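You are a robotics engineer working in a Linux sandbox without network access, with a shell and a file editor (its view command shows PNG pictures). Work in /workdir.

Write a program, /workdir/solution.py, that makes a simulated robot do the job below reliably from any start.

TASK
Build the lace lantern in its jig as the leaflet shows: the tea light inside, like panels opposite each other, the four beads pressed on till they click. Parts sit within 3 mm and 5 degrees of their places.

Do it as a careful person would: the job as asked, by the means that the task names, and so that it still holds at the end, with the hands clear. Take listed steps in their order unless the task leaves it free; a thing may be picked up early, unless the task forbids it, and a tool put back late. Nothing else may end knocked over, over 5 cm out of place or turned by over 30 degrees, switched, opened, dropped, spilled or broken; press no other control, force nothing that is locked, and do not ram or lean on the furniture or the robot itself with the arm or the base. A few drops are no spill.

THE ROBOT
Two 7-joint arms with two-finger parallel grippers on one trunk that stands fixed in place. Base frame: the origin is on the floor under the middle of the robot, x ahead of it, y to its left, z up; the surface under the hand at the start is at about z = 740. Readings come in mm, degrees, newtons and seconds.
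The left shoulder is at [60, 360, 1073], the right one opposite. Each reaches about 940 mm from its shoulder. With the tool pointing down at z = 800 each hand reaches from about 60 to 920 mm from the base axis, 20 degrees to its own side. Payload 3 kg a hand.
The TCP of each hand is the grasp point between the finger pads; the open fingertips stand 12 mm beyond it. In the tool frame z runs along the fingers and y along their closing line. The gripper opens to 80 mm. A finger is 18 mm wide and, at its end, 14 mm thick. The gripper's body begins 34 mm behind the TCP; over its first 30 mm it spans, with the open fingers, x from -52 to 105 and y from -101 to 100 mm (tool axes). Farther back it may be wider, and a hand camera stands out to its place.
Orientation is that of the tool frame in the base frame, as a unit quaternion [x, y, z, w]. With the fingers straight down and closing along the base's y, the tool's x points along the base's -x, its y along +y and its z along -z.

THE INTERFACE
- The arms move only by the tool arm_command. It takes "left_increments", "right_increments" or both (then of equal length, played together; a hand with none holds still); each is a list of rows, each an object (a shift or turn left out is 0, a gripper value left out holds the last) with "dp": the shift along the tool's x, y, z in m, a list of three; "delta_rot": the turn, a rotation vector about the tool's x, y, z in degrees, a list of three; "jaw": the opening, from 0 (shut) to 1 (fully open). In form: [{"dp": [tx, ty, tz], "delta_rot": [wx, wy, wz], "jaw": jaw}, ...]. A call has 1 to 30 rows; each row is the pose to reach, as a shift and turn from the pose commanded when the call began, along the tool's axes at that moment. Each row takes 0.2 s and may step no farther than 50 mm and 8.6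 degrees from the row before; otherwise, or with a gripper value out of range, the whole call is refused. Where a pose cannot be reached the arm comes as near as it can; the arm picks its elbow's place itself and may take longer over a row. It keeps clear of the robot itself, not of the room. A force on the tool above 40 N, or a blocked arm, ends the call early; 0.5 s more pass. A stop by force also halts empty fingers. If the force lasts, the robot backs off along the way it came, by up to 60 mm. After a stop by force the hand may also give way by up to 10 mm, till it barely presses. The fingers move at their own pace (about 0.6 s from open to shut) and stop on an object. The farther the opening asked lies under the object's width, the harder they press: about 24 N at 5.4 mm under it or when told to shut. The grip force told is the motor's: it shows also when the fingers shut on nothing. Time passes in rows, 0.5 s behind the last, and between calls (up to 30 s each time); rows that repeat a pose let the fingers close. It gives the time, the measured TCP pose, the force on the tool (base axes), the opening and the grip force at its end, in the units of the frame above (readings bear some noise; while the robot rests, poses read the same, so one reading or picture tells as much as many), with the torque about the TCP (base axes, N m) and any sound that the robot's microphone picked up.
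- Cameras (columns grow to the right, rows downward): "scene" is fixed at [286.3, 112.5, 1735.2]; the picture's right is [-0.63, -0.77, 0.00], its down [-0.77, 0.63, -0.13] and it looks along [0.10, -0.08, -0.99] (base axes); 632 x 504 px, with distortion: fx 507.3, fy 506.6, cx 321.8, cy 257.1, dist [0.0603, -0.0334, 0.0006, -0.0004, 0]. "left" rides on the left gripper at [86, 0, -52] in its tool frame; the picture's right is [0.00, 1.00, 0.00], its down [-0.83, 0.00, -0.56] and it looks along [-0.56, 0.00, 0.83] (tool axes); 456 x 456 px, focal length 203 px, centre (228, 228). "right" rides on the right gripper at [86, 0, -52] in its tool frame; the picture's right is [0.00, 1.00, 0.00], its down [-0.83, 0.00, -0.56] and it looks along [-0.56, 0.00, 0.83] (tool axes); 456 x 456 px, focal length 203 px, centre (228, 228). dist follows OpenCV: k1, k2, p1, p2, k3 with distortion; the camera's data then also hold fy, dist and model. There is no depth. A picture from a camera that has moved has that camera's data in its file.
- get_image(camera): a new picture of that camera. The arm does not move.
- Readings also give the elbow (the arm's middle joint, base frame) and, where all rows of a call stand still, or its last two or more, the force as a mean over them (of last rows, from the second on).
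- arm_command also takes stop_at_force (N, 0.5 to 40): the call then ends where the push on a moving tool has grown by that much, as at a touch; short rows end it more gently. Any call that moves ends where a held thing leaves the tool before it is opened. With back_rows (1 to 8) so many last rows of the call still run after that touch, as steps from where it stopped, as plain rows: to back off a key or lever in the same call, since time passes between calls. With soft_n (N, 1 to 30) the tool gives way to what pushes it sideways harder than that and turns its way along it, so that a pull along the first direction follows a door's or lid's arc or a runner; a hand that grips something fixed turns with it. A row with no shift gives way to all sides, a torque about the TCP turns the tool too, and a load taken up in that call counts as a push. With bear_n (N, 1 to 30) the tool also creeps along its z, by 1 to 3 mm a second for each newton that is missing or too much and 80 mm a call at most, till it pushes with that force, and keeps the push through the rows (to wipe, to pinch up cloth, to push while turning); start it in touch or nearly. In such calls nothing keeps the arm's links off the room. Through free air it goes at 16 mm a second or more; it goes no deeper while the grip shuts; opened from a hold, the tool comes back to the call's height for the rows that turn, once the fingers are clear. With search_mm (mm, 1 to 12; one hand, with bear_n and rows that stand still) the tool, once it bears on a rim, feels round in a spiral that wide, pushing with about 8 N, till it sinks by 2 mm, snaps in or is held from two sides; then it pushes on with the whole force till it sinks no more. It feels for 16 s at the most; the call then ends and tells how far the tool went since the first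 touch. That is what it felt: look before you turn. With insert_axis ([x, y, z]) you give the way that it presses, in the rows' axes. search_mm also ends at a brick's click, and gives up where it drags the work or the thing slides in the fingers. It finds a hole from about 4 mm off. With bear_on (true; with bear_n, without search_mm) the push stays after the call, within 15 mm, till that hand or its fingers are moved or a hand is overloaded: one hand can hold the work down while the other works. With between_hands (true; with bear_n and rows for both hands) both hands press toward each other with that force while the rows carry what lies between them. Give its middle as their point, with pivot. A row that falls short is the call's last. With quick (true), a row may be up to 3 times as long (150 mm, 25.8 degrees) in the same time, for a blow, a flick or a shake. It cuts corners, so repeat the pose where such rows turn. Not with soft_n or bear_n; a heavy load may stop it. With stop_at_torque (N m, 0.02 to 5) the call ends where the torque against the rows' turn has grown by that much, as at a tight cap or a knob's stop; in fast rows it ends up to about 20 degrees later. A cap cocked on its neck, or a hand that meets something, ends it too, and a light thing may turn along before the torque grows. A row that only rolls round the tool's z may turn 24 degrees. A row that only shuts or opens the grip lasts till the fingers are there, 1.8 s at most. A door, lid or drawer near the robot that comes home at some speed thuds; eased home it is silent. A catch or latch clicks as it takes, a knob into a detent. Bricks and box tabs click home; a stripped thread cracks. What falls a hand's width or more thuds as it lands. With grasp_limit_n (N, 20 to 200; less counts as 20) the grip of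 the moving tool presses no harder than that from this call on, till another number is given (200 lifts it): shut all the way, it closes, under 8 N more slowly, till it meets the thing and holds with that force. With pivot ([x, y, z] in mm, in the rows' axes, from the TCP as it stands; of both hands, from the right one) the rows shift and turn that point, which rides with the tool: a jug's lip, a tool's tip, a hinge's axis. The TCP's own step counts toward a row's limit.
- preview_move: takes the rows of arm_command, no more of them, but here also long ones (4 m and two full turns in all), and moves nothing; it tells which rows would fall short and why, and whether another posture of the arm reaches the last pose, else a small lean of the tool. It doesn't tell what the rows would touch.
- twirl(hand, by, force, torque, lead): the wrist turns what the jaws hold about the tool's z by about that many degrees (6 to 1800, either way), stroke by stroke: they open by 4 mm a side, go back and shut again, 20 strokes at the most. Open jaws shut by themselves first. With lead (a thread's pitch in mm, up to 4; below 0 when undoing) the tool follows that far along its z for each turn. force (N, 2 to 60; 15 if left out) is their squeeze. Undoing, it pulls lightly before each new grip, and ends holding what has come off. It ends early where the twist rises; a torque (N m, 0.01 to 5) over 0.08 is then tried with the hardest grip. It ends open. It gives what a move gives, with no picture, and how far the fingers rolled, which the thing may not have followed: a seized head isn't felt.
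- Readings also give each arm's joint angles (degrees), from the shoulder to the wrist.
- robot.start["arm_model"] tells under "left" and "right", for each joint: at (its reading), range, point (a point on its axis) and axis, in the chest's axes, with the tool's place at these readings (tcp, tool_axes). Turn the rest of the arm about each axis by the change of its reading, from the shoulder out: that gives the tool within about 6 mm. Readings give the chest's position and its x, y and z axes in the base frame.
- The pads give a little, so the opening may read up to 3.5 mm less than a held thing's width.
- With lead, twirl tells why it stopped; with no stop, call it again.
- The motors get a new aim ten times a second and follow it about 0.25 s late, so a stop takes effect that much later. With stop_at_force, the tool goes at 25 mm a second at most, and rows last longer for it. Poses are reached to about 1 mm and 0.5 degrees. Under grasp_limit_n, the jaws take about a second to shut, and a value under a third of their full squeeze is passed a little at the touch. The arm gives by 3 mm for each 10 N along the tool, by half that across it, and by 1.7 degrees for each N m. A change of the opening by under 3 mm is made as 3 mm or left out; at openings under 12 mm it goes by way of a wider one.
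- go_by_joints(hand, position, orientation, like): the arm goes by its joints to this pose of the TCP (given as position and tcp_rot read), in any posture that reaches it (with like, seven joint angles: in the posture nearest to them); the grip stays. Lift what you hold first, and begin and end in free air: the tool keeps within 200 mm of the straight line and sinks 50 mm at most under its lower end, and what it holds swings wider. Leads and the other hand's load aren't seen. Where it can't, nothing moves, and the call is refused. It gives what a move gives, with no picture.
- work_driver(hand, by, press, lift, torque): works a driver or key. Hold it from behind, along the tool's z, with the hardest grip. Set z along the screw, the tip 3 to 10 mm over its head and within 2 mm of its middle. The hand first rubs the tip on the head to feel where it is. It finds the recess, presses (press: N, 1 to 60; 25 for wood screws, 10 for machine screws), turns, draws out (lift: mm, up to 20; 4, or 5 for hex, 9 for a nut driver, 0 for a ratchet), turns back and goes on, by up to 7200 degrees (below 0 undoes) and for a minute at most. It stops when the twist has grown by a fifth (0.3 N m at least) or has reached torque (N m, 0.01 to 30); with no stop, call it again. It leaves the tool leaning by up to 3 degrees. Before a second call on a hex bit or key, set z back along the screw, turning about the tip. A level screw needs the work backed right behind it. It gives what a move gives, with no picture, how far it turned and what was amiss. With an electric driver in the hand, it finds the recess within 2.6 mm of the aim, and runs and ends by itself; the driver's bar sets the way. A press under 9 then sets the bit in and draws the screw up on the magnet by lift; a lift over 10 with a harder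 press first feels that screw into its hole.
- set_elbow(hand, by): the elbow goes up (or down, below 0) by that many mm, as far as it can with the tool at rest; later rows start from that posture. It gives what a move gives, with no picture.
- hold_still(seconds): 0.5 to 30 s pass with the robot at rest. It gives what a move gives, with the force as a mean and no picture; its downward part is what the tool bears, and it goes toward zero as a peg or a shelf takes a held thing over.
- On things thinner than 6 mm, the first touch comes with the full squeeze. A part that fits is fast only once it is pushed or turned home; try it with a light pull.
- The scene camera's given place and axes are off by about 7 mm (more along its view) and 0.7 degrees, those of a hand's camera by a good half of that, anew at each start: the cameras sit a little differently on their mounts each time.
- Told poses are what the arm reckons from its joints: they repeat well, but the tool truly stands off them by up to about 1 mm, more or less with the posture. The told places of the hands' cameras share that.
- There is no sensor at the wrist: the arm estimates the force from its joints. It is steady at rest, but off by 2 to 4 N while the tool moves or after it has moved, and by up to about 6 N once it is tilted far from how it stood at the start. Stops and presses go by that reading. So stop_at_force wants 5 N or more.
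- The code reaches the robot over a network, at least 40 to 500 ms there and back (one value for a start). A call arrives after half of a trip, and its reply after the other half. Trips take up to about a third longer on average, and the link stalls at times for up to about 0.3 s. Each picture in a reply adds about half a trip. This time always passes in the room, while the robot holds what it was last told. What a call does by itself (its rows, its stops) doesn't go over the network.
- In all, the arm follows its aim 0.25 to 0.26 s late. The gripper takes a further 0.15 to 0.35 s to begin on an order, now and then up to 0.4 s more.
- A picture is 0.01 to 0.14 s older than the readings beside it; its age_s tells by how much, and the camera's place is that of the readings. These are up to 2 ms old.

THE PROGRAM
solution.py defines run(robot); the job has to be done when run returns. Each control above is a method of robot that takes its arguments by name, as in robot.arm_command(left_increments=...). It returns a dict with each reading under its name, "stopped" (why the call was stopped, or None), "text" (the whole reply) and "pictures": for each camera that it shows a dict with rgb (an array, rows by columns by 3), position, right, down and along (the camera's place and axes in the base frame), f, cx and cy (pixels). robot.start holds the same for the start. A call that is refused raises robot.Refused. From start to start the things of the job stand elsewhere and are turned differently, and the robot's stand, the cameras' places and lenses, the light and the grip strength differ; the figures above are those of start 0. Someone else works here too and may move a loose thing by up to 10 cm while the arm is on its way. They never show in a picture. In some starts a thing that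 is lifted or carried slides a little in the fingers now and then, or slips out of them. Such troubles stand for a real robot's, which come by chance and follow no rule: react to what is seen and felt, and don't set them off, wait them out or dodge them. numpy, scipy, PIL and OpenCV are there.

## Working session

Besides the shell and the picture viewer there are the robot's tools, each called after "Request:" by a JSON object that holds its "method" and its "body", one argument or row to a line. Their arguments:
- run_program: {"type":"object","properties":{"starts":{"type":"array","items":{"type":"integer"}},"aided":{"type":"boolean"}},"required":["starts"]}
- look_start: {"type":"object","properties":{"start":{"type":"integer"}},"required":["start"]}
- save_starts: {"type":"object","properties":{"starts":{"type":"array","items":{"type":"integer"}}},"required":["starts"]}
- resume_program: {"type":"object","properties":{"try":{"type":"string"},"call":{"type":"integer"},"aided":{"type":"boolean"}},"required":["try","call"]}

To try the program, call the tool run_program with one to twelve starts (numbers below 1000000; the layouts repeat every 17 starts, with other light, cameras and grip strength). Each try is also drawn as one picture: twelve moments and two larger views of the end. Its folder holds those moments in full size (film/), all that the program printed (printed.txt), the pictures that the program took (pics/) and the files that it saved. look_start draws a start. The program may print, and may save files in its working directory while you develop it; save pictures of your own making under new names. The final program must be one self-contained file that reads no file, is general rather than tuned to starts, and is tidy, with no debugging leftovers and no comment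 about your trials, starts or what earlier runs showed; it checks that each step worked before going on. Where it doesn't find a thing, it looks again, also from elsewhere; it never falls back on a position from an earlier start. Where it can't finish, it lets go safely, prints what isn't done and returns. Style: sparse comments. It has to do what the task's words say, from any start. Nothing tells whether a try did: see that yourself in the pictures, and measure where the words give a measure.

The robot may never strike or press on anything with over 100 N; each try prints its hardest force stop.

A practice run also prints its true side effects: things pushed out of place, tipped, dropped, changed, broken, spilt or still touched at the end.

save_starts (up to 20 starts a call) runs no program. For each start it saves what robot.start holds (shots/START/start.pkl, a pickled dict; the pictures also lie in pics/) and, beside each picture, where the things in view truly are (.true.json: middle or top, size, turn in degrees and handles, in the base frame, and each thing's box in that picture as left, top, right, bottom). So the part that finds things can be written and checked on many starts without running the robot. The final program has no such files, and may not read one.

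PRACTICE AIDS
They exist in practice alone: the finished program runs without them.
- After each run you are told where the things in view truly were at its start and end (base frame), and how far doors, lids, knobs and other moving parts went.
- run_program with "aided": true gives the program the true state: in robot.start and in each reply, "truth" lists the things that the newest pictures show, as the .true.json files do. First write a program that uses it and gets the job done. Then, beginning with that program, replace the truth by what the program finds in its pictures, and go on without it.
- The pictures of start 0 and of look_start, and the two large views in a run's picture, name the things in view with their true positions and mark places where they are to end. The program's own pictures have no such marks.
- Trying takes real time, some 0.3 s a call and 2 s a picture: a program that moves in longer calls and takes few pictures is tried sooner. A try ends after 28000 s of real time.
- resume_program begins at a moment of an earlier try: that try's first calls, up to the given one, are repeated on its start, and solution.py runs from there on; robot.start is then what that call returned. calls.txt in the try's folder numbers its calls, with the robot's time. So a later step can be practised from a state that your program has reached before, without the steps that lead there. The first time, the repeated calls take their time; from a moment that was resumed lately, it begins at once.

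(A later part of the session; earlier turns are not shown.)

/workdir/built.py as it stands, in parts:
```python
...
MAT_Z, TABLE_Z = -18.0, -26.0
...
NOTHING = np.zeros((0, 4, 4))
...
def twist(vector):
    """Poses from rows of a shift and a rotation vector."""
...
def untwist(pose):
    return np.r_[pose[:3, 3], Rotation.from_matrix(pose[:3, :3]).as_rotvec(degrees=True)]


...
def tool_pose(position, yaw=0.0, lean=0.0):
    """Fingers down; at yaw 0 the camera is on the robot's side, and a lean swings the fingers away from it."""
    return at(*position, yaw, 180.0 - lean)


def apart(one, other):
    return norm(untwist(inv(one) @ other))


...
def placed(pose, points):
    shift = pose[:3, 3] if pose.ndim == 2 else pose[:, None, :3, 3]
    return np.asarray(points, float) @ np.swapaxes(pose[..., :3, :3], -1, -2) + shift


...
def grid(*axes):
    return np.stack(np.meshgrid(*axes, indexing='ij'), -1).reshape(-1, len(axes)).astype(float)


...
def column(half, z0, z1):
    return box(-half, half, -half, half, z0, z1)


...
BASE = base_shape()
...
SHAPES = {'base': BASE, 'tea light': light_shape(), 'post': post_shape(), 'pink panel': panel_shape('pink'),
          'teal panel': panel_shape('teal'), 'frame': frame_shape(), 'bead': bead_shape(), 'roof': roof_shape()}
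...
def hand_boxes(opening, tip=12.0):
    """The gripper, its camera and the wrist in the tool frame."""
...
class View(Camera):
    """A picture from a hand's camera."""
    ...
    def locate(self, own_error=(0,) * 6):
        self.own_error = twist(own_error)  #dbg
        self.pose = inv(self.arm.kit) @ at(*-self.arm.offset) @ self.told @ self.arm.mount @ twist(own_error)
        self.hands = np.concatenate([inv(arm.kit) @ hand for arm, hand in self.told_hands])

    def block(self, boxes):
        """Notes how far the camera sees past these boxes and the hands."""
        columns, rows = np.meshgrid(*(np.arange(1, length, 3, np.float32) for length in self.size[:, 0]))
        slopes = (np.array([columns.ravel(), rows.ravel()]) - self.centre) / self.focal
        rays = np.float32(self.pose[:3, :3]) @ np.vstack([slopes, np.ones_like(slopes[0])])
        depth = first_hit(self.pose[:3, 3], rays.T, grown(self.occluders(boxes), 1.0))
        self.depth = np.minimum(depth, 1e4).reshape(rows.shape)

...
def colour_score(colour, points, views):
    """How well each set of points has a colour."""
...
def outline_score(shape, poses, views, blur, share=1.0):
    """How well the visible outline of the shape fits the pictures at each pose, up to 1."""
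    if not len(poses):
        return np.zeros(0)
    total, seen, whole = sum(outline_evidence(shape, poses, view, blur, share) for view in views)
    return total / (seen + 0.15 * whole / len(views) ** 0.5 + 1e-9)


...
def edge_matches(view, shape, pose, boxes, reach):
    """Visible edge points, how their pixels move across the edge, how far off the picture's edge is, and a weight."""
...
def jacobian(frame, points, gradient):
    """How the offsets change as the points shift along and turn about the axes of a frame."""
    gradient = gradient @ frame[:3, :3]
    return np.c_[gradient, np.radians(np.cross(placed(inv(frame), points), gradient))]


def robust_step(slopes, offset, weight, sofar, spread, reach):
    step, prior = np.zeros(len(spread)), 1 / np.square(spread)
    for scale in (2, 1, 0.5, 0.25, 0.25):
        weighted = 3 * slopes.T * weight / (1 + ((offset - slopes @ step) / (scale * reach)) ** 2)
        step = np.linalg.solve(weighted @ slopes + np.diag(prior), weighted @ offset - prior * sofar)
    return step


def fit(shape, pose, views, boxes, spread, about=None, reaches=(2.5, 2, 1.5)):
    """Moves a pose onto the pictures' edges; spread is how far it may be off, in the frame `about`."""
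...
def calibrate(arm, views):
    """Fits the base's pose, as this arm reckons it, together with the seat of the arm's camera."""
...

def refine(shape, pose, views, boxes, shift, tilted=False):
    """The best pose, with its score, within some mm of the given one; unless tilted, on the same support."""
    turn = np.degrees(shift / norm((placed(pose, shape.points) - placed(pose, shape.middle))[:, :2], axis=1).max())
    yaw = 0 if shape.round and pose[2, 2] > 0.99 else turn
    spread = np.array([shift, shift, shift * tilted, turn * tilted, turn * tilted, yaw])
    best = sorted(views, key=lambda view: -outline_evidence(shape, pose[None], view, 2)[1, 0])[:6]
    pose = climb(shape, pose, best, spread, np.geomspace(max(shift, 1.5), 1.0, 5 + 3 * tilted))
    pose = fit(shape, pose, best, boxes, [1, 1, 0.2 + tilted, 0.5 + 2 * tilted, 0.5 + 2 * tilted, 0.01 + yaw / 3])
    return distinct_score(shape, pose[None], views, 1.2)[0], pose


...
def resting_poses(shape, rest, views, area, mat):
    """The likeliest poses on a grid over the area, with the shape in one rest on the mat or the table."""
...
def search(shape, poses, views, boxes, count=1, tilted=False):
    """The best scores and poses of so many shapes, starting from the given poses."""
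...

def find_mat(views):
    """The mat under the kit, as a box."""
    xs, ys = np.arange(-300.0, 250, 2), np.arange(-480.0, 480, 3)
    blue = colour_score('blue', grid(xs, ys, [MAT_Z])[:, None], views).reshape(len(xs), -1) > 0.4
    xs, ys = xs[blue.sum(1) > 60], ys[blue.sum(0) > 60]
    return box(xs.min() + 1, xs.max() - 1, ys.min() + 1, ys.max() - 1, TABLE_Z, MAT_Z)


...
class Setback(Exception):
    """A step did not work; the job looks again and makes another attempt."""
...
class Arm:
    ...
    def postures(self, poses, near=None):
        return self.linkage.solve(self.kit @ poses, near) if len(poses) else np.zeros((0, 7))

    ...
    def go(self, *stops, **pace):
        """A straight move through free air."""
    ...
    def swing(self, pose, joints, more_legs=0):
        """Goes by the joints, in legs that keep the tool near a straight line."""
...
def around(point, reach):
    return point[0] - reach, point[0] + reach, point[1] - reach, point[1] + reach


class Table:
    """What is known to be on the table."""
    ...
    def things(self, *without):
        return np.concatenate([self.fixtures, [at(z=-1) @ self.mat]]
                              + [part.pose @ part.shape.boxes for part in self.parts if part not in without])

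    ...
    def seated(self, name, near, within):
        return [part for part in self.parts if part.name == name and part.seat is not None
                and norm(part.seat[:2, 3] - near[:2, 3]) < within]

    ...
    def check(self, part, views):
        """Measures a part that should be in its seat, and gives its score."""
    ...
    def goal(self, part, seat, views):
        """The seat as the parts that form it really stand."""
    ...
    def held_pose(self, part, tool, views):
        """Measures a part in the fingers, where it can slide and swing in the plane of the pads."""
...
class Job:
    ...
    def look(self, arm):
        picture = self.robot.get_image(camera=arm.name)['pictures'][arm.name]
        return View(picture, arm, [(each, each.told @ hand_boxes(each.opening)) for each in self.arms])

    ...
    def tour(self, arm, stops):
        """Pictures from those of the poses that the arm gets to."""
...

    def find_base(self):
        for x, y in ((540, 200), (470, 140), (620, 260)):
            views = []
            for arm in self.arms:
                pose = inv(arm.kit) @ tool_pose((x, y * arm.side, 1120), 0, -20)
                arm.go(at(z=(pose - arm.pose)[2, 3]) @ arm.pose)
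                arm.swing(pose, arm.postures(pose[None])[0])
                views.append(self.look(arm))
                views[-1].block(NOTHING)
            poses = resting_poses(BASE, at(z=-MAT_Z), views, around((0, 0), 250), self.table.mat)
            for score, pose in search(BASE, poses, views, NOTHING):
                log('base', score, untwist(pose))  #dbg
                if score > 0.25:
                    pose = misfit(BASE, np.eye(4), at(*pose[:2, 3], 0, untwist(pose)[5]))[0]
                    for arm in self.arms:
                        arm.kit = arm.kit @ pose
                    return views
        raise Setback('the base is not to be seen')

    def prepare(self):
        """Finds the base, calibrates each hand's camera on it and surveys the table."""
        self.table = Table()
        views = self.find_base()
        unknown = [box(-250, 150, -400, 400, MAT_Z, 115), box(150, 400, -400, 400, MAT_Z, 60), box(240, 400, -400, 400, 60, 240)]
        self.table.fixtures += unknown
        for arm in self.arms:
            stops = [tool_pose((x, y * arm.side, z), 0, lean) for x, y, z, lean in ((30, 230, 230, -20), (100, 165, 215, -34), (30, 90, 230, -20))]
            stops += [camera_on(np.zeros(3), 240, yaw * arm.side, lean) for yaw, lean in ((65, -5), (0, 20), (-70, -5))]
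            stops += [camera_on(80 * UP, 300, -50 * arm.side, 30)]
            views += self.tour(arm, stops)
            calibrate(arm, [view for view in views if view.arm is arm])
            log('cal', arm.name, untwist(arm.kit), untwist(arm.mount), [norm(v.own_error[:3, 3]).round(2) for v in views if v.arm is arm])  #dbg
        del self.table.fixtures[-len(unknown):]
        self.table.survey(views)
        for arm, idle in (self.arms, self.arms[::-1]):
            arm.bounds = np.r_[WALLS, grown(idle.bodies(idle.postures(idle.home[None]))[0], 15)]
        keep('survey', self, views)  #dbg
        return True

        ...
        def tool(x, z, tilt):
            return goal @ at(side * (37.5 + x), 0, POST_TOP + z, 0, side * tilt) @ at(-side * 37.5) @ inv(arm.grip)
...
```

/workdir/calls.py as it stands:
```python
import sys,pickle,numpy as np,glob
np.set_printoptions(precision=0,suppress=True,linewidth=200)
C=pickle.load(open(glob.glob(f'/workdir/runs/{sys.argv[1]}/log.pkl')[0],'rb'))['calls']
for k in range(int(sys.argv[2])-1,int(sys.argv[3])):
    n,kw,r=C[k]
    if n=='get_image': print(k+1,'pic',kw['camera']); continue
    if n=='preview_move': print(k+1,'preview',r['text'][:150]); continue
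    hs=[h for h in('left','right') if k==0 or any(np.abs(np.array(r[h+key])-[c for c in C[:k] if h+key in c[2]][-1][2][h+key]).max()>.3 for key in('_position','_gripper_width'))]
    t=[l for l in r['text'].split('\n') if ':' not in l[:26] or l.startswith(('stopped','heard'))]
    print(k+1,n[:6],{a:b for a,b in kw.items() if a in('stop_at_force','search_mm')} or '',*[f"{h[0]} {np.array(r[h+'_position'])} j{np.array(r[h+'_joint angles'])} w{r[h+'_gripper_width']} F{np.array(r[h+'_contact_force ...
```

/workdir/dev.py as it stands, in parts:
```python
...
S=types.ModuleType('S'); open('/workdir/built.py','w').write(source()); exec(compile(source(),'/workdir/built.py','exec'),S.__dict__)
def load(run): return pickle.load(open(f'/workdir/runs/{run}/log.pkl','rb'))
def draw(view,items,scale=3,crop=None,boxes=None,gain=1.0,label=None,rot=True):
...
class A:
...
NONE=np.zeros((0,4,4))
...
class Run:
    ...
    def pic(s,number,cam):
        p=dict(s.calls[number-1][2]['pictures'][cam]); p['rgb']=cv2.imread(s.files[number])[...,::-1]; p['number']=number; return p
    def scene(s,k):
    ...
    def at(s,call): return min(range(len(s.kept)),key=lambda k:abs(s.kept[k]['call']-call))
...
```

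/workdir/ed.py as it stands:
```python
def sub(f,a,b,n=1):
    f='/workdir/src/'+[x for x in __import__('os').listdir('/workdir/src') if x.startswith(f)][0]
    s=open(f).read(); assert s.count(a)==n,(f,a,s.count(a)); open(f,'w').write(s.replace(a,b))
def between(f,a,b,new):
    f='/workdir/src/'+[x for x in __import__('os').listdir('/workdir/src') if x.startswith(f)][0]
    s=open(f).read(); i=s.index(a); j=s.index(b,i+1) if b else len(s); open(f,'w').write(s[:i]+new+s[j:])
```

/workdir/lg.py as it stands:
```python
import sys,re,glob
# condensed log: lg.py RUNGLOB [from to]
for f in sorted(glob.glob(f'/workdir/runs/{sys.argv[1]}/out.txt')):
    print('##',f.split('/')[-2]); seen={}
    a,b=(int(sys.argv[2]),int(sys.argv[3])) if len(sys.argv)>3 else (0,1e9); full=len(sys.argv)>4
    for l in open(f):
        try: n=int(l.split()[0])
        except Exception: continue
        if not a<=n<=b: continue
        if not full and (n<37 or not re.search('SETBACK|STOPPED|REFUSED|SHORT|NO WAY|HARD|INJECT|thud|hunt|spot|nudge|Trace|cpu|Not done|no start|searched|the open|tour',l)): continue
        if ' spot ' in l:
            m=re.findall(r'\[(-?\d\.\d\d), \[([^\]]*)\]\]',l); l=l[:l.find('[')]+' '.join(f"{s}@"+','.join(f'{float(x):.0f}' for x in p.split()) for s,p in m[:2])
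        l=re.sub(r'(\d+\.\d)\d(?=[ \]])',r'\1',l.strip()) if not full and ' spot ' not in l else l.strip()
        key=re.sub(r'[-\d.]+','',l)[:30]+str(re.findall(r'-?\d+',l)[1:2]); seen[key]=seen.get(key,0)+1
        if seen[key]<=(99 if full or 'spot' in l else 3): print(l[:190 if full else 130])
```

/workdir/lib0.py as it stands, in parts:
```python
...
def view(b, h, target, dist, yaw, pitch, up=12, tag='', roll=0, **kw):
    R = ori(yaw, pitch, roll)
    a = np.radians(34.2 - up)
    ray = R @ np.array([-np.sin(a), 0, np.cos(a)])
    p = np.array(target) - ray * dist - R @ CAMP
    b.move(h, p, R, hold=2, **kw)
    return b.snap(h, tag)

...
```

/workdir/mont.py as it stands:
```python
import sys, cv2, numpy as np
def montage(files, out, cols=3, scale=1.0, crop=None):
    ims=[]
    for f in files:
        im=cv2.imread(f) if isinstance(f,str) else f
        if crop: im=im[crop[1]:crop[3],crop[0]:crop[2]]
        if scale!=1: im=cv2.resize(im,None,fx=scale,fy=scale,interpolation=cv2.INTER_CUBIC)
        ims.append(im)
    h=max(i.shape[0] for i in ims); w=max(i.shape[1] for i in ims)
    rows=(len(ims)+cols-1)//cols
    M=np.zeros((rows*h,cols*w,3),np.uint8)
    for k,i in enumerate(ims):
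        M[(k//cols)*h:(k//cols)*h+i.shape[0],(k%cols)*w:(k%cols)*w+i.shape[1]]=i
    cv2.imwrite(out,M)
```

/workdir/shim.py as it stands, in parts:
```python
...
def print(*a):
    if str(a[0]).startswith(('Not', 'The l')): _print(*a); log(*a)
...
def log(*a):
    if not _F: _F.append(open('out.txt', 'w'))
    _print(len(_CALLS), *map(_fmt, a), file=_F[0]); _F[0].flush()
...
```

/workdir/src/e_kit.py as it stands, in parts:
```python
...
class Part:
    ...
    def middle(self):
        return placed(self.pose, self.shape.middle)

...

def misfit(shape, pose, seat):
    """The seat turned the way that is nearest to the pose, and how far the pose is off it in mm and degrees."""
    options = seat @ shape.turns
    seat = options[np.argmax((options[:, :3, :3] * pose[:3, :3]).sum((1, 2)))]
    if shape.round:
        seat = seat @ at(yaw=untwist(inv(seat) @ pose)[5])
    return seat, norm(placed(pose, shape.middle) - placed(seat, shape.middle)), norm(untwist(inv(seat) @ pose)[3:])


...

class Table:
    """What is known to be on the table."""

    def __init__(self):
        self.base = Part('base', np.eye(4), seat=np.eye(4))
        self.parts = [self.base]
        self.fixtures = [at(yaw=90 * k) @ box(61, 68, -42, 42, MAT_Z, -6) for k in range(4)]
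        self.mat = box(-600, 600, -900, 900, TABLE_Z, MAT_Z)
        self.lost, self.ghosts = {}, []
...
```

View /workdir/v/a.png

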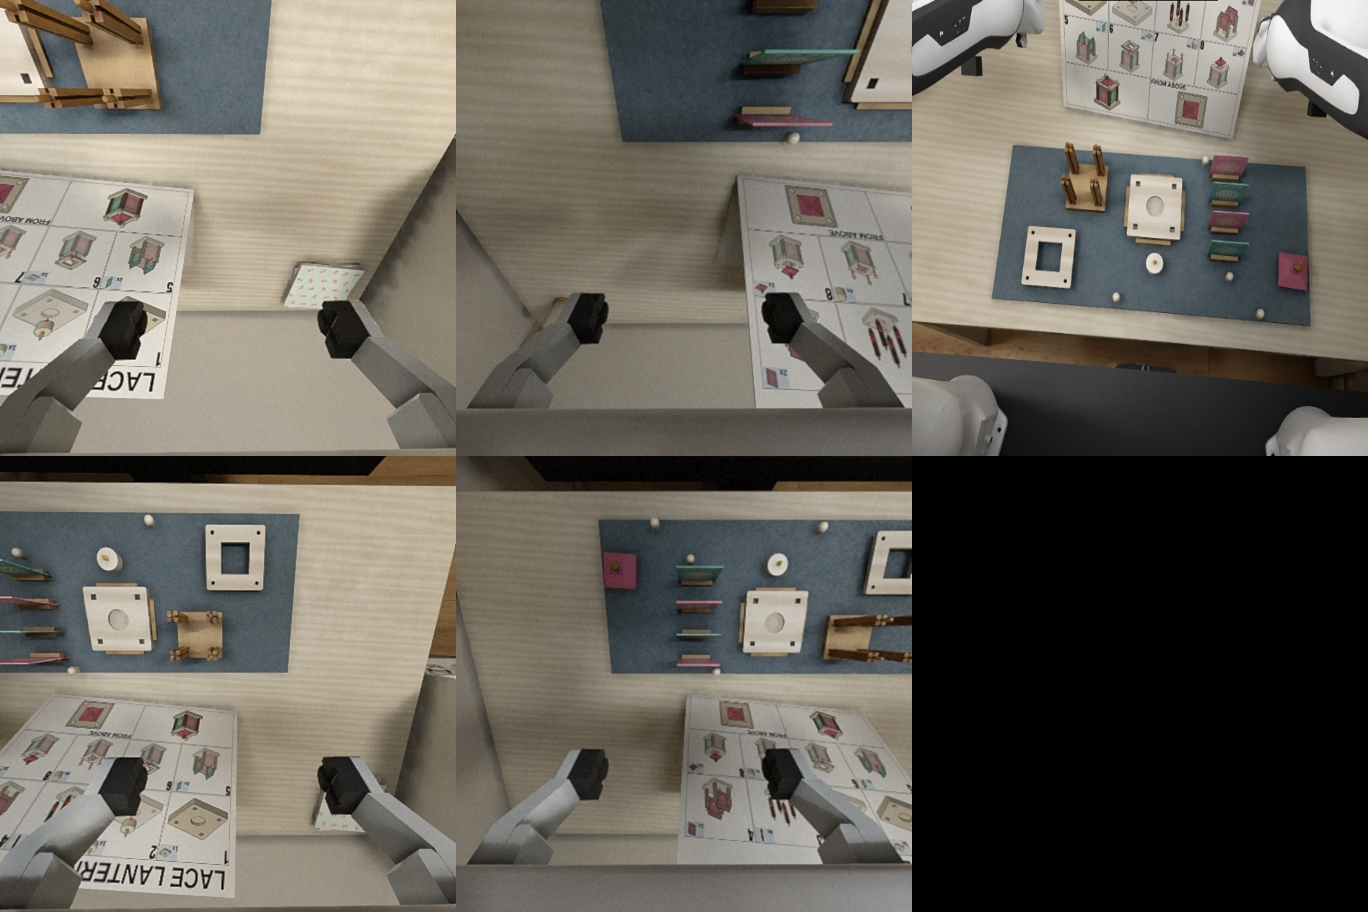

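```bash
cd /workdir; cat > t46.py <<'EOF'
from dev import *
import re
cases=[]
for d in sorted(glob.glob('/workdir/runs/0[23]*_start*')):
    try:
        L=open(d+'/out.txt').read()
        if '== survey' not in L[:40]: continue
        r=Run(d.split('/')[-1])
    except Exception as e: continue
    m=re.search(r'cal right \[([^\]]*)\]',L)
    if not m: continue
    kit=np.array(m.group(1).split(),float)[:2]
    if d.endswith('031_start60'): kit=np.array([454,-15.])
    ns=sorted(r.files)[:2]; V=[]
    for n,h in zip(ns,('left','right')):
        a=A(h); a.kit=S.at(550,0,766); a.birch=np.float32([.03,-.09])
        st=[c[2] for c in r.calls[:n] if c[0] not in('get_image','preview_move')][-1]
        T=S.at(*st[h+'_position']); T[:3,:3]=S.Rotation.from_quat(st[h+'_tcp_rot']).as_matrix()
        p=r.pic(n,h); p['rgb']=p['rgb'].copy(); V.append((p,T))
    cases.append((d.split('/')[-1],kit-[550,0],V))
pickle.dump(cases,open('base_cases.pkl','wb')); print(len(cases))
EOF
python3 t46.py
cat > t47.py <<'EOF'
from dev import *
cases=pickle.load(open('base_cases.pkl','rb')); seen=set()
for name,kit,V in cases:
    if name.split('start')[1] in seen: continue
    seen.add(name.split('start')[1])
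    out=[]
    for (p,T),h in zip(V,('left','right')):
        a=A(h); a.kit=S.at(550,0,766); a.birch=np.float32([.03,-.09]); v=S.View(p,a,[(a,T@S.hand_boxes(80))]); v.block(NONE)
        poses=S.resting_poses(S.BASE,S.at(z=18),[v],S.around((0,0),250),S.Table().mat)
        f=S.search(S.BASE,poses,[v],NONE,3)
        out.append(' '.join('%.2f/%.1f%s'%(s,S.colour_score('pale',S.placed(P[None],S.grid([-10,10],[-10,10],[0])),[v])[0],'*%.0f'%np.linalg.norm(P[:2,3]-kit) if np.linalg.norm(P[:2,3]-kit)<30 else '') for s,P in f))
    print(name[-6:],' | '.join(out))
EOF
time python3 t47.py
```

```text
37
tart18 0.67/0.8*3 0.40/0.0 0.21/0.8 | 0.65/0.8*3 0.42/0.0 0.19/0.7
tart21 0.68/0.8*4 0.46/0.0 0.19/0.6 | 0.67/0.8*6 0.22/0.1 0.19/0.7
tart22 0.71/0.8*3 0.44/0.0 0.22/0.7 | 0.67/0.8*7 0.53/0.0 0.24/0.7
tart23 0.60/0.8*2 0.46/0.0 0.18/0.7 | 0.59/0.8*2 0.32/0.0 0.26/0.2
tart24 0.66/0.8*5 0.41/0.0 0.19/0.8 | 0.67/0.8*5 0.43/0.0 0.26/0.3
tart27 0.69/0.8*5 0.41/0.0 0.21/0.3 | 0.65/0.8*4 0.44/0.0 0.25/0.7
tart32 0.67/0.8*2 0.19/0.8 0.18/0.7 | 0.68/0.8*3 0.25/0.0 0.19/0.2
tart34 0.68/0.8*4 0.39/0.0 0.31/0.8 | 0.67/0.7*5 0.34/0.1 0.22/0.5
tart38 0.69/0.8*5 0.48/0.0 0.20/0.7 | 0.65/0.8*6 0.23/0.6 0.16/0.6
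tart40 0.65/0.8*1 0.42/0.0 0.24/0.4 | 0.65/0.8*3 0.27/0.8 0.26/0.1
tart44 0.70/0.8*11 0.40/0.0 0.28/0.4 | 0.63/0.8*5 0.42/0.0 0.25/0.8
tart46 0.66/0.8*4 0.20/0.4 0.17/0.5 | 0.64/0.8*5 0.18/0.2 0.18/0.0
tart49 0.66/0.7*3 0.29/0.6 0.21/0.5 | 0.64/0.8*9 0.20/0.0 0.19/0.7
start1 0.68/0.8*3 0.40/0.0 0.20/0.8 | 0.61/0.7*5 0.27/0.3 0.17/0.2
tart11 0.63/0.8*2 0.37/0.4 0.35/0.0 | 0.61/0.8*3 0.38/0.0 0.22/0.7
start2 0.64/0.8*2 0.43/0.0 0.25/0.7 | 0.53/0.6*4 0.30/0.0 0.21/0.4
start3 0.64/0.7*5 0.31/0.0 0.25/0.2 | 0.64/0.8*4 0.24/0.0 0.20/0.8
start5 0.66/0.8*10 0.37/0.0 0.22/0.7 | 0.64/0.8*4 0.52/0.0 0.21/0.7
start7 0.69/0.8*7 0.40/0.0 0.20/0.7 | 0.60/0.8*8 0.35/0.0 0.20/0.7
start8 0.66/0.8*7 0.45/0.0 0.20/0.7 | 0.66/0.8*6 0.21/0.1 0.20/0.5
start9 0.66/0.8*3 0.41/0.0 0.27/0.8 | 0.67/0.8*2 0.44/0.0 0.20/0.8
start0 0.69/0.8*4 0.44/0.0 0.15/0.2 | 0.61/0.8*6 0.42/0.1 0.24/0.8
tart12 0.65/0.8*2 0.18/0.0 0.15/0.4 | 0.63/0.8*5 0.18/0.0 0.18/0.8
tart13 0.66/0.8*2 0.34/0.0 0.18/0.8 | 0.61/0.7*7 0.51/0.0 0.16/0.6
tart14 0.65/0.8*3 0.44/0.0 0.15/0.5 | 0.63/0.8*4 0.43/0.0 0.21/0.0
tart16 0.66/0.7*5 0.44/0.0 0.27/0.6 | 0.68/0.8*4 0.33/0.0 0.19/0.3
tart52 0.66/0.8*5 0.40/0.0 0.21/0.7 | 0.63/0.8*6 0.35/0.0 0.17/0.7
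tart53 0.64/0.8*3 0.38/0.0 0.23/0.7 | 0.65/0.8*2 0.37/0.0 0.25/0.7
tart54 0.65/0.7*6 0.33/0.0 0.19/0.8 | 0.61/0.8*3 0.33/0.0 0.19/0.7
tart56 0.69/0.8*3 0.39/0.0 0.22/0.6 | 0.67/0.8*6 0.52/0.0 0.22/0.6
tart58 0.71/0.8*6 0.40/0.0 0.21/0.7 | 0.63/0.8*3 0.43/0.0 0.29/0.7
tart59 0.68/0.8*1 0.58/0.0 0.18/0.5 | 0.67/0.8*4 0.28/0.5 0.20/0.7
tart60 0.64/0.8*9 0.45/0.0 0.25/0.0 | 0.65/0.8*3 0.44/0.0 0.21/0.5
tart62 0.64/0.8*7 0.37/0.0 0.34/0.0 | 0.61/0.7*5 0.36/0.1 0.20/0.8
real	0m43.189s
user	0m41.256s
sys	0m1.920s
```

```bash
cd /workdir; python3 - <<'EOF'
from ed import *
sub('c_',"def find_mat(views):",'''def base_in(view):
    """The base's pose as one picture shows it, if it does; unlike the frame, it has no hole in its middle."""
    view.block(NOTHING)
    poses = resting_poses(BASE, at(z=-MAT_Z), [view], around((0, 0), 250), column(900, TABLE_Z, MAT_Z))
    for score, pose in search(BASE, poses, [view], NOTHING, 3):
        log('base', score, untwist(pose))  #dbg
        if score > 0.4 and colour_score('pale', placed(pose[None], grid([-10, 10], [-10, 10], [0])), [view])[0] > 0.35:
            return misfit(BASE, np.eye(4), at(*pose[:2, 3], 0, untwist(pose)[5]))[0]
    return None


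def find_mat(views):''')
between('f_',"    def find_base(self):","    def prepare(self):",'''    def find_base(self):
        """Looks down from above till two pictures agree on where the base is."""
        views, found = [], []
        for (x, y), arm in itertools.product(((540, 200), (470, 140), (620, 260)), self.arms):
            pose = inv(arm.kit) @ tool_pose((x, y * arm.side, 1120), 0, -20)
            arm.go(at(z=(pose - arm.pose)[2, 3]) @ arm.pose)
            arm.swing(pose, arm.postures(pose[None])[0])
            views.append(self.look(arm))
            found += [pose for pose in [base_in(views[-1])] if pose is not None]
            for one, other in itertools.combinations(found, 2):
                if apart(one, other) < 25 and arm is self.arms[1]:
                    for each in self.arms:
                        each.kit = each.kit @ twist((untwist(one) + untwist(other)) / 2)
                    return views
        raise Setback('the base is not to be seen')

''')
sub('f_',"""            views += self.tour(arm, stops)
            calibrate(arm, [view for view in views if view.arm is arm])
""","""            views += self.tour(arm, stops)
            own = [view for view in views if view.arm is arm]
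            calibrate(arm, own)
            log('cal score', outline_score(BASE, np.eye(4)[None], own, 1.2))  #dbg
            if len(own) < 5 or outline_score(BASE, np.eye(4)[None], own, 1.2)[0] < 0.4:
                raise Setback('the camera does not see the base well')
""")
# move the two helpers ahead of their first use
s=open('src/e_kit.py').read(); i=s.index("def misfit("); j=s.index("class Table:"); h=s[i:j]; open('src/e_kit.py','w').write(s[:i]+s[j:])
sub('c_',"def refine(shape, pose, views, boxes, shift, tilted=False):",h+"def refine(shape, pose, views, boxes, shift, tilted=False):")
EOF
python3 lg.py 031_start54 335 350 full; python3 calls.py 031_start54 340 349 | cut -c1-260;  python3 lg.py 031_start54 445 625 full | grep -v HEARD | cut -c1-170 | head -70
```

```text
## 031_start54
335 height -0.24
339 check teal panel 0.50 [-0.48 -0.09 0.16 -0.06 -0.12 -0.65]
339 placed 0.50
339 == frame 554.70
343 plan frame left 1.92 45 [-110.16 229.81 -5.78] grip [ 0.35 40.5 5.97] lean [10.03 10. ]
346 hover 0.74 0.62 [-0.19 -0.2 -0.06 -0.05 -0. -0.06] nearby [0.62, [-0.19 -0.21 -0.06]]
348 STOPPED left stopped in row 10 (left hand): the force on the tool passed its limit at 40 N (the readings are from after the [-110.21 270.1 -3.24]
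349 grip 26.20 [ 0.29 -0.11 -0.43 -0.04 0.41 0.05]
340 go_by_  l [ 533.  436. 1105.] j[ -9. -13.  -0. 128.   0.  65. -99.] w80.1 F[-2. -1. -0.] 
341 go_by_  l [ 533.  436. 1105.] j[ -9. -13.  -0. 128.   0.  65. -99.] w80.1 F[-0. -1. -1.] r [ 534. -365. 1107.] j[  0. -14.  -0. 129.  -0.  65. -91.] w14.3 F[ 1. -2. -1.] 
342 arm_co  r [ 534. -365. 1106.] j[  0. -14.  -0. 129.  -0.  65. -90.] w79.4 F[-1. -1. -0.] right joints allow a turn about the tool's z of: [210.0, -120.0]
343 pic scene
344 go_by_  l [444. 306. 801.] j[  8.  12.   0. 151.   2.  26.   6.] w80.1 F[-1. -0. -0.] 
345 arm_co  l [444. 306. 801.] j[  8.  12.   0. 151.   2.  26.   6.] w45.1 F[-1. -0. -0.] left joints allow a turn about the tool's z of: [260.0, -120.0]
346 pic left
347 arm_co  left joints allow a turn about the tool's z of: [260.0, -120.0]
348 arm_co {'stop_at_force': 8} l [443. 306. 762.] j[  7.  20.   1. 149.   3.  21.   5.] w45.1 F[-0. -1. -1.] left joints allow a turn about the tool's z of: [260.0, -160.0] stopped in row 10 (left hand): the force on the tool passed its limit at 40 N (the rea
349 arm_co  l [443. 306. 762.] j[  7.  20.   1. 149.   3.  21.   5.] w26.2 F[-0. -1. -1.] left joints allow a turn about the tool's z of: [260.0, -160.0]
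## 031_start54
445 grip 15.00 [-0.48 -0.07 -0.91 -0.08 0.08 0.43]
452 held 0.07 [ 0.39 -1.03 1.04 0.12 -0.03 -0. ] 0.08 [ 0.22 -1.12 1.22 0.11 -0.28 0. ]
455 held 0.08 [-0.54 0.65 -0.46 -0.1 -0.1 -0. ] 0.08 [-0.35 0.72 -0.56 -0.12 -0.68 -0. ]
455 pin 0.13 [ 0.02 -0.02 0. ]
458 height 8.55
459 searched 8.45 [ 1.93 -1.75 8.45 -0.17 -0.2 -0.83]
463 held 0.10 [ 0.41 -0.86 0.73 0.11 0.01 -0. ] 0.10 [ 0.38 -0.91 0.78 0.11 -0.1 0. ]
466 held 0.09 [ 0.3 0.07 0.1 -0.03 0.03 -0. ] 0.10 [ 0.84 0.08 -0.23 -0.04 -0.38 -0. ]
466 pin 0.04 [ 0.16 -0.03 -0. ]
468 height 7.67
469 searched 7.77 [-2.09 -0.97 7.77 0.09 0.22 -0.94]
473 held 0.07 [ 0.04 0.23 -0.08 -0.04 -0. 0. ] 0.07 [ 0.14 0.24 -0.14 -0.05 -0.13 -0. ]
476 held 0.09 [-0.21 0.11 -0.1 -0.03 -0.06 -0. ] 0.10 [ 0.01 0.11 -0.22 -0.04 -0.52 -0. ]
476 pin 0.16 [ 0.4 -0.23 0. ]
480 height 0.10
481 pressed -1.10 True
486 check bead 0.29 [ 1.88 -0.41 0.01 -0.06 0.06 -0. ]
486 placed 0.29
486 == bead 793.80
490 plan bead left 5.37 34 [-199.66 -62.63 -15.87] grip [-5.91 -0. 18.59] lean [16.8 10. ]
496 hover 0.34 0.35 [ 0.04 0.11 -0.02 0.01 -0. -2.21] nearby [0.21, [-5.04 26.99 -0. ]]
499 grip 14.30 [-0.41 -0.45 -0.5 0.15 -0.11 0.18]
504 watch 4.06 4.22 [ -42.31 -231. 238.09] [ 18. -5. 1. 137. 65. 51. -116.]
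507 held 0.19 [-0.6 0.32 -0.36 -0.04 -0.08 -0. ] 0.18 [-1.21 0.49 -0.29 -0.08 -0.36 -0. ]
510 held 0.11 [-0.21 0.24 -0.28 -0.04 -0.04 -0. ] 0.12 [ 0.02 0.28 -0.4 -0.05 -0.18 -0. ]
510 pin 0.57 [0.35 0. 0.09]
513 height 11.67
514 searched 11.32 [ 2.53 1.87 11.32 0.24 -0.35 -1.02]
518 held 0.18 [ 0.13 0.07 0.15 -0.02 -0.01 0. ] 0.18 [ 0.23 0.18 0.18 -0.03 -0.14 -0. ]
521 held 0.10 [-0.19 -0.02 0.19 -0.01 -0.01 0. ] 0.11 [-0. -0.11 -0.04 -0.01 0.13 0. ]
521 pin 0.49 [ 0.64 -0.12 0.15]
525 height 11.08
526 searched 10.76 [ 2.23 1.74 10.76 -0.33 -0.03 -0.56]
529 held 0.16 [ 0. 0.18 0.02 -0.04 -0.01 0. ] 0.16 [ 0.46 0.14 -0.27 -0.04 -0.13 -0. ]
532 held 0.13 [ 0.03 0.11 -0.28 -0.01 0. 0. ] 0.14 [ 0.69 0.1 -0.83 -0. 0.14 0. ]
532 pin 0.55 [ 0.25 -0.13 0.08]
534 height 11.73
535 searched 11.92 [ 3.22 2.63 11.92 0.05 -0.11 0.28]
539 held 0.16 [ 0.26 -0.16 0.33 0.01 0.02 0. ] 0.16 [ 0.29 -0.18 0.26 0.01 -0.11 0. ]
542 held 0.15 [-0.02 -0.21 -0.42 0.01 -0.04 0. ] 0.14 [ 0.97 -0.27 -1.05 0.01 -0.11 0. ]
542 pin 0.52 [ 0.3 -0.44 0.17]
546 height 11.38
547 searched 10.86 [ 1.7 -0.64 10.86 0.05 -0.02 -0.72]
551 held 0.19 [ 0.3 0.06 0.22 -0. 0.03 -0. ] 0.19 [ 0.37 0.05 0.18 0. 0.01 -0. ]
554 held 0.12 [-0.01 0.06 -0.46 -0.02 -0.04 0. ] 0.13 [ 0.53 0.13 -0.87 -0.03 -0.12 -0. ]
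554 pin 0.53 [ 0.67 -0.28 0.21]
558 height 11.34
559 searched 10.77 [ 2.62 -2.41 10.77 0.05 -0.33 -1.13]
562 held 0.22 [ 0.35 0.14 0.1 -0.01 0.02 -0. ] 0.21 [ 0.66 0.06 -0.18 0.01 -0.07 0. ]
565 held 0.15 [ 0.22 0.19 -0.04 -0. -0. -0. ] 0.16 [ 1.13 0.26 -0.46 -0. -0.06 -0. ]
565 pin 0.53 [ 0.33 -0.28 0.15]
568 height 11.80
569 searched 12.02 [ 2.28 -1.53 12.02 0.23 -0.42 0.57]
571 SETBACK bead it would not go in
596 spot bead 0.35@-204,-64,-24,-0,27,0 0.32@-204,-63,-24,5,27,1
596 plan bead right 5.22 34 [-199.69 -63.63 -14.97] grip [-5.91 0. 15.59] lean [17.12 10. ]
599 hover 0.35 0.36 [-0.03 -0.06 -0.03 0.01 -0. -0.11] nearby [0.21, [-13.31 -34.17 0.01]]
602 grip 14.30 [-0.06 0.46 -0.15 0.08 0.13 -0.23]
607 watch 4.02 4.02 [150.48 234.34 238.92] [ 2. 30. 2. 85. 33. 99. -136.]
610 held 0.08 [ 0.26 0.02 0.53 -0. 0.03 -0. ] 0.12 [-1.14 0.01 -0.46 0. -0.06 -0. ]
613 held 0.16 [-0.24 0.76 0.22 -0.06 -0.01 -0. ] 0.15 [-0.43 0.81 0.4 -0.07 -0.02 -0. ]
613 pin 0.59 [ 1.37 -0.08 -0.22]
615 height 11.77
616 searched 11.98 [-1.97 0.18 11.98 -0.13 -0.14 -0.96]
620 held 0.15 [-0.18 0.19 0.17 -0.02 0. -0. ] 0.15 [-0.57 0.18 0.53 -0.03 -0.22 -0. ]
623 held 0.14 [-0.11 0.08 0.14 -0.01 0. -0. ] 0.15 [-0.41 0.05 0.49 -0.01 -0.1 -0. ]
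623 pin 0.59 [ 0.86 -0.2 -0.18]
```

```bash
cd /workdir; python3 - <<'EOF'
from dev import *
r=Run('031_start54'); ims=[]
for c in (452,455,466,476):
    e,job,views,part=r.scene(r.at(c))
    for v in views:
        ims.append(draw(v,[(S.SHAPES['bead'],e['pose'])],5,330,job.table.things(part),1.2,f"{e['call']} {v.arm.name}"))
e,job,views,part=r.scene(r.at(346))
ims.append(cv2.resize(cv2.rotate(views[0].rgb[...,::-1].astype(np.uint8),cv2.ROTATE_180),(330,330)))
ims.append(cv2.resize(r.pic(343,'scene')['rgb'][...,::-1].copy(),(330,330)))
montage(ims,'v/a.png',4)
EOF
python3 calls.py 031_start54 348 348 | cut -c1-900; python3 - <<'EOF'
import pickle
d=pickle.load(open('/workdir/runs/031_start54/log.pkl','rb')); print(d['calls'][347][2]['text'][:1200])
EOF
```

```text
348 arm_co {'stop_at_force': 8} l [443. 306. 762.] j[  7.  20.   1. 149.   3.  21.   5.] w45.1 F[-0. -1. -1.] left joints allow a turn about the tool's z of: [260.0, -160.0] stopped in row 10 (left hand): the force on the tool passed its limit at 40 N (the readings are from after the stop); the commanded pose
time_s: 572.7
left_position: [443.3, 305.9, 761.6]
left_tcp_rot: [0.0, 0.996, 0.001, -0.091]
left_contact_force: [-0.2, -1.2, -1.1]
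left_wrist_torque: [-0.02, 0.05, 0.15]
left_gripper_width: 45.1
left_grasp_force: 0.0
left_joint angles: [7.3, 19.7, 0.7, 149.4, 3.2, 21.2, 4.9]
left_elbow: [242.9, 336.0, 1343.0]
right_position: [534.3, -365.0, 1106.2]
right_tcp_rot: [0.708, -0.707, 0.0, 0.001]
right_contact_force: [-1.3, 0.4, -2.1]
right_wrist_torque: [0.01, -0.14, -0.05]
right_gripper_width: 79.4
right_grasp_force: 0.1
right_joint angles: [0.0, -14.0, -0.5, 128.8, -0.2, 65.3, -90.5]
right_elbow: [64.0, -360.9, 1399.9]
left joints allow a turn about the tool's z of: [260.0, -160.0]
chest position: [-0.3, 0.1, 1073.0]
chest axes: [[1.0, 0.0, 0.0], [0.0, 1.0, 0.0], [0.0, 0.0, 1.0]]
stops so far: 1, the hardest at 40 N
stopped in row 10 (left hand): the force on the tool passed its limit at 40 N (the readings are from after the stop); the commanded pose is now the measured one
```

View /workdir/v/a.png

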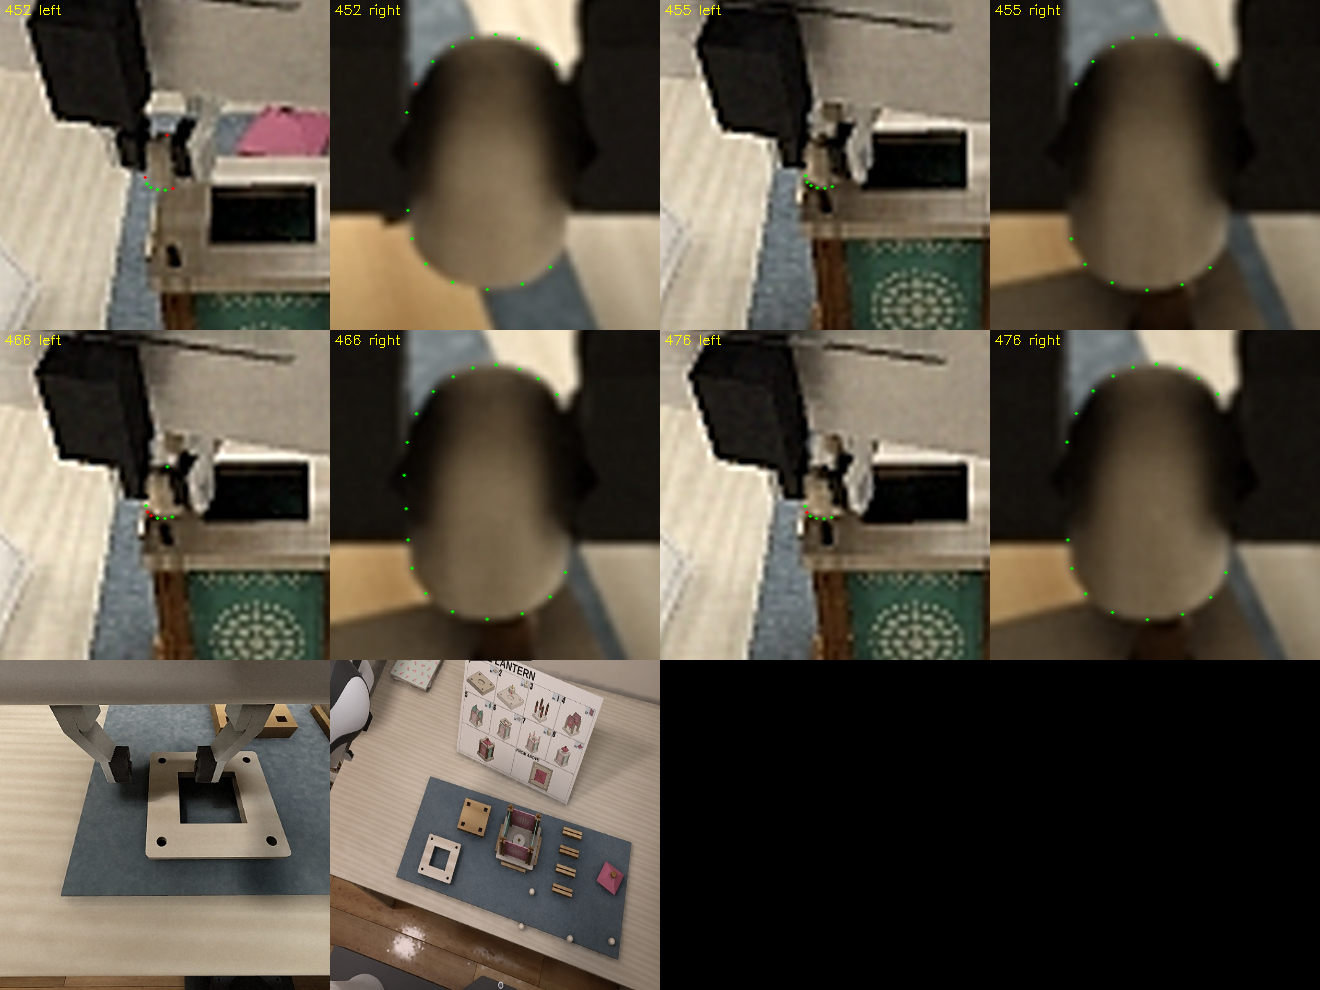

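```bash
cd /workdir; cat > t48.py <<'EOF'
import re,glob,sys,collections
for pat in sys.argv[1:]:
    res=collections.defaultdict(list)
    for f in sorted(glob.glob(f'/workdir/runs/{pat}/out.txt')):
        cur=None;s=''
        for l in open(f):
            w=l.split()
            if len(w)>2 and w[1]=='==':
                if cur and s: res[cur].append(s)
                cur=w[2] if w[2] not in('pink','teal') else 'panel'; s=''
            elif len(w)>2 and w[1]=='height': s+='o' if float(w[2])<(6 if cur in('post','bead') else 3.9) else 'x'
            elif 'no start' in l: s+='n'
            elif ' searched ' in l: s+='S' if float(w[2])<6 else 's'
            elif 'SETBACK' in l: s+='|'
    print(pat)
    for k,v in res.items(): print(' ',k,dict(collections.Counter(x.strip('|') for x in v)))
EOF
python3 t48.py '028_*' '029_*' '031_*'; grep -h ' pin ' runs/031_start5[2369]/out.txt runs/031_start62/out.txt | cut -d' ' -f3- | tr '\n' ';'
```

```text
028_*
  tea {'o': 6}
  post {'o': 22, 'xS': 2}
  panel {'o': 24}
  frame {'o': 6}
  bead {'o': 23, 'xsxsxsxsxsxs|o': 1}
  roof {'o': 6}
029_*
  tea {'o': 8}
  post {'o': 29, 'xS': 3}
  panel {'o': 25, '': 3}
  frame {'o': 5}
  bead {'o': 18, '': 1, 'xsxsxsxsxsxs||o': 1}
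  roof {'o': 4}
031_*
  tea {'o': 7, '': 1}
  post {'o': 25, 'xS': 3}
  panel {'o': 25, 'nnno': 2, 'no': 1}
  frame {'o': 7}
  bead {'xS': 2, 'o': 23, 'xso': 1, 'xsxso': 1, 'xsxsxsxsxsxs|xsxsxsxsxsxs|xsxsxsxS': 1}
  roof {'o': 7}
0.30 [0.26 0.72 0.06];0.35 [ 0.63 -0.01 -0.05];0.18 [ 0.2 -0.03 -0.02];0.07 [ 0.06 -0. 0. ];0.55 [0.5 0.11 0.02];0.33 [0.55 0.01 0. ];0.58 [-0.69 0. 0. ];0.56 [-0.23 -0.08 0.03];0.45 [0.41 0.04 0.06];0.44 [ 0.26 -0.12 -0.01];0.57 [ 0.21 -0.03 -0.01];0.39 [ 0.13 0.13 -0.04];0.01 [-0.18 -0. -0. ];0.44 [-0.04 -0.11 0.04];0.49 [ 0.22 -0.05 0.04];0.48 [-0.78 0.11 0.05];0.11 [-0.04 0.01 -0. ];0.57 [-0.02 -0.08 -0.03];-0.04 [ 0.07 0.04 -0. ];0.36 [-0.02 -0.34 0.13];0.44 [-0.09 0.02 -0. ];
```

```bash
cd /workdir; cat > t49.py <<'EOF'
from dev import *
from numpy.linalg import inv,norm
import re
def anchor2(view, boxes, shape, pose, reaches=(3,2,1.5),spread=0.6):
    change=np.zeros(6); view.locate()
    for reach in reaches:
        points, gradient, offset, weight = S.edge_matches(view, shape, pose, boxes, reach)
        change += S.robust_step(-S.jacobian(view.pose, points, gradient), offset, weight, change, [spread] * 3 + [0.02] * 3, reach)
        view.locate(change)
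def target(r,k,method):
    e,job,views,part=r.scene(k); T=job.table; tool=e['tool']; part.pose=tool@e['grip']
    seat=min((s for n,s in S.STEPS if n=='bead'),key=lambda s:norm(s[:2,3]-part.pose[:2,3])); frame=T.seated('frame',seat,100)[0]
    if method in 'AC' or method=='D': T.check(frame,views)
    if method in 'CD':
        for v in views: anchor2(v,T.things(frame),frame.shape,frame.pose)
    part.pose=T.held_pose(part,tool,views); goal=seat
    if method in 'ACD': goal=S.at(*(frame.pose @ inv(S.misfit(frame.shape, frame.pose, frame.seat)[0]) @ seat-seat)[:2,3])@seat
    if method in 'BD':
        sp=.6 if method=='B' else .35
        pin=S.fit(S.PIN,S.at(*goal[:3,3]),views,T.things(*T.seated('post',seat,20)),[sp,sp,.3]+[.01]*3,reaches=(4,3,2)); goal=S.at(*(pin-seat)[:2,3])@seat
    return tool[:2,3]+goal[:2,3]-part.pose[:2,3], part.pose[2,3]-tool[2,3]
out=[]
for d in sorted(glob.glob('runs/028_*')+glob.glob('runs/031_*')):
    try: r=Run(d[5:])
    except Exception: continue
    ks=[k for k,e in enumerate(r.kept) if e['tag']=='measure' and e['name']=='bead']
    L=open(d+'/out.txt').read(); H=[(int(a),float(b)) for a,b in re.findall(r'(\d+) height (\S+)',L)]
    for k1,k2 in zip(ks[::2],ks[1::2]):
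        c=r.kept[k2]['call']; n,h=[x for x in H if x[0]>c][0]
        if r.kept[k2]['pose'][2,2]<.98 or (d.endswith('54') and c>490) or(d.endswith('49') and h>6): continue
        arm=min(r.kept[k2]['arms'],key=lambda a:norm(r.calls[n-1][2][a+'_position'][:2]-r.kept[k2]['arms'][a]['kit'][:2,3]-r.kept[k2]['tool'][:2,3]))
        kit=r.kept[k2]['arms'][arm]['kit']; used=S.placed(inv(kit),np.array(r.calls[n-2][2][arm+'_position']))[:2]
        res=np.array([[target(r,k,m)[0]-used for k in(k1,k2)] for m in 'ABCD']); out.append((d,c,h,res))
        if h>6: print(d[5:],c,h,*[m+str(x.round(1).ravel()) for m,x in zip('ABCD',res)])
pickle.dump(out,open('t49.pkl','wb'))
R=np.array([o[3] for o in out]); ok=np.array([o[2]<6 for o in out])
print('repeat',np.sqrt(((R[:,:,0]-R[:,:,1])**2).sum(-1).mean(0)),'max',norm(R[:,:,0]-R[:,:,1],axis=-1).max(0))
print('ok dist',np.sqrt((R[ok][:,:,1]**2).sum(-1).mean(0)),'max',norm(R[ok][:,:,1],axis=-1).max(0),len(ok),ok.sum())
EOF
time python3 t49.py
```

```text
031_start52 464 8.05 A[ 1.5 -1.2  1.6 -1.3] B[ 0.6 -0.3  0.2  0.1] C[ 1.6 -1.2  1.6 -1.3] D[ 1.4 -1.   1.4 -1.1]
031_start53 538 8.69 A[ 0.3 -1.1  0.4 -0.6] B[-0.4 -0.5 -0.2 -0.2] C[ 0.5 -1.5  0.5 -0.9] D[ 0.  -1.5  0.1 -0.9]
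031_start53 571 8.37 A[ 0.  -1.4  0.3 -1.5] B[ 0.1 -1.1  0.3 -0.6] C[ 0.1 -1.6  0.3 -1.7] D[ 0.  -1.6  0.2 -1.9]
031_start54 455 8.55 A[1.2 0.1 1.2 0.3] B[0.5 0.2 0.2 0.1] C[1.2 0.  1.1 0.3] D[ 1.1 -0.1  1.2  0.2]
031_start54 466 7.67 A[ 1.3 -0.9  1.3 -0.7] B[ 0.8 -0.6 -0.2  0.3] C[ 1.2 -1.   1.3 -0.7] D[ 1.3 -1.   1.3 -0.7]
repeat [0.36 0.51 0.35 0.38] max [0.89 1.38 0.7  0.65]
ok dist [0.61 0.62 0.65 0.59] max [1.43 1.66 1.36 1.27] 54 49
real	1m36.265s
user	1m25.629s
sys	0m10.384s
```

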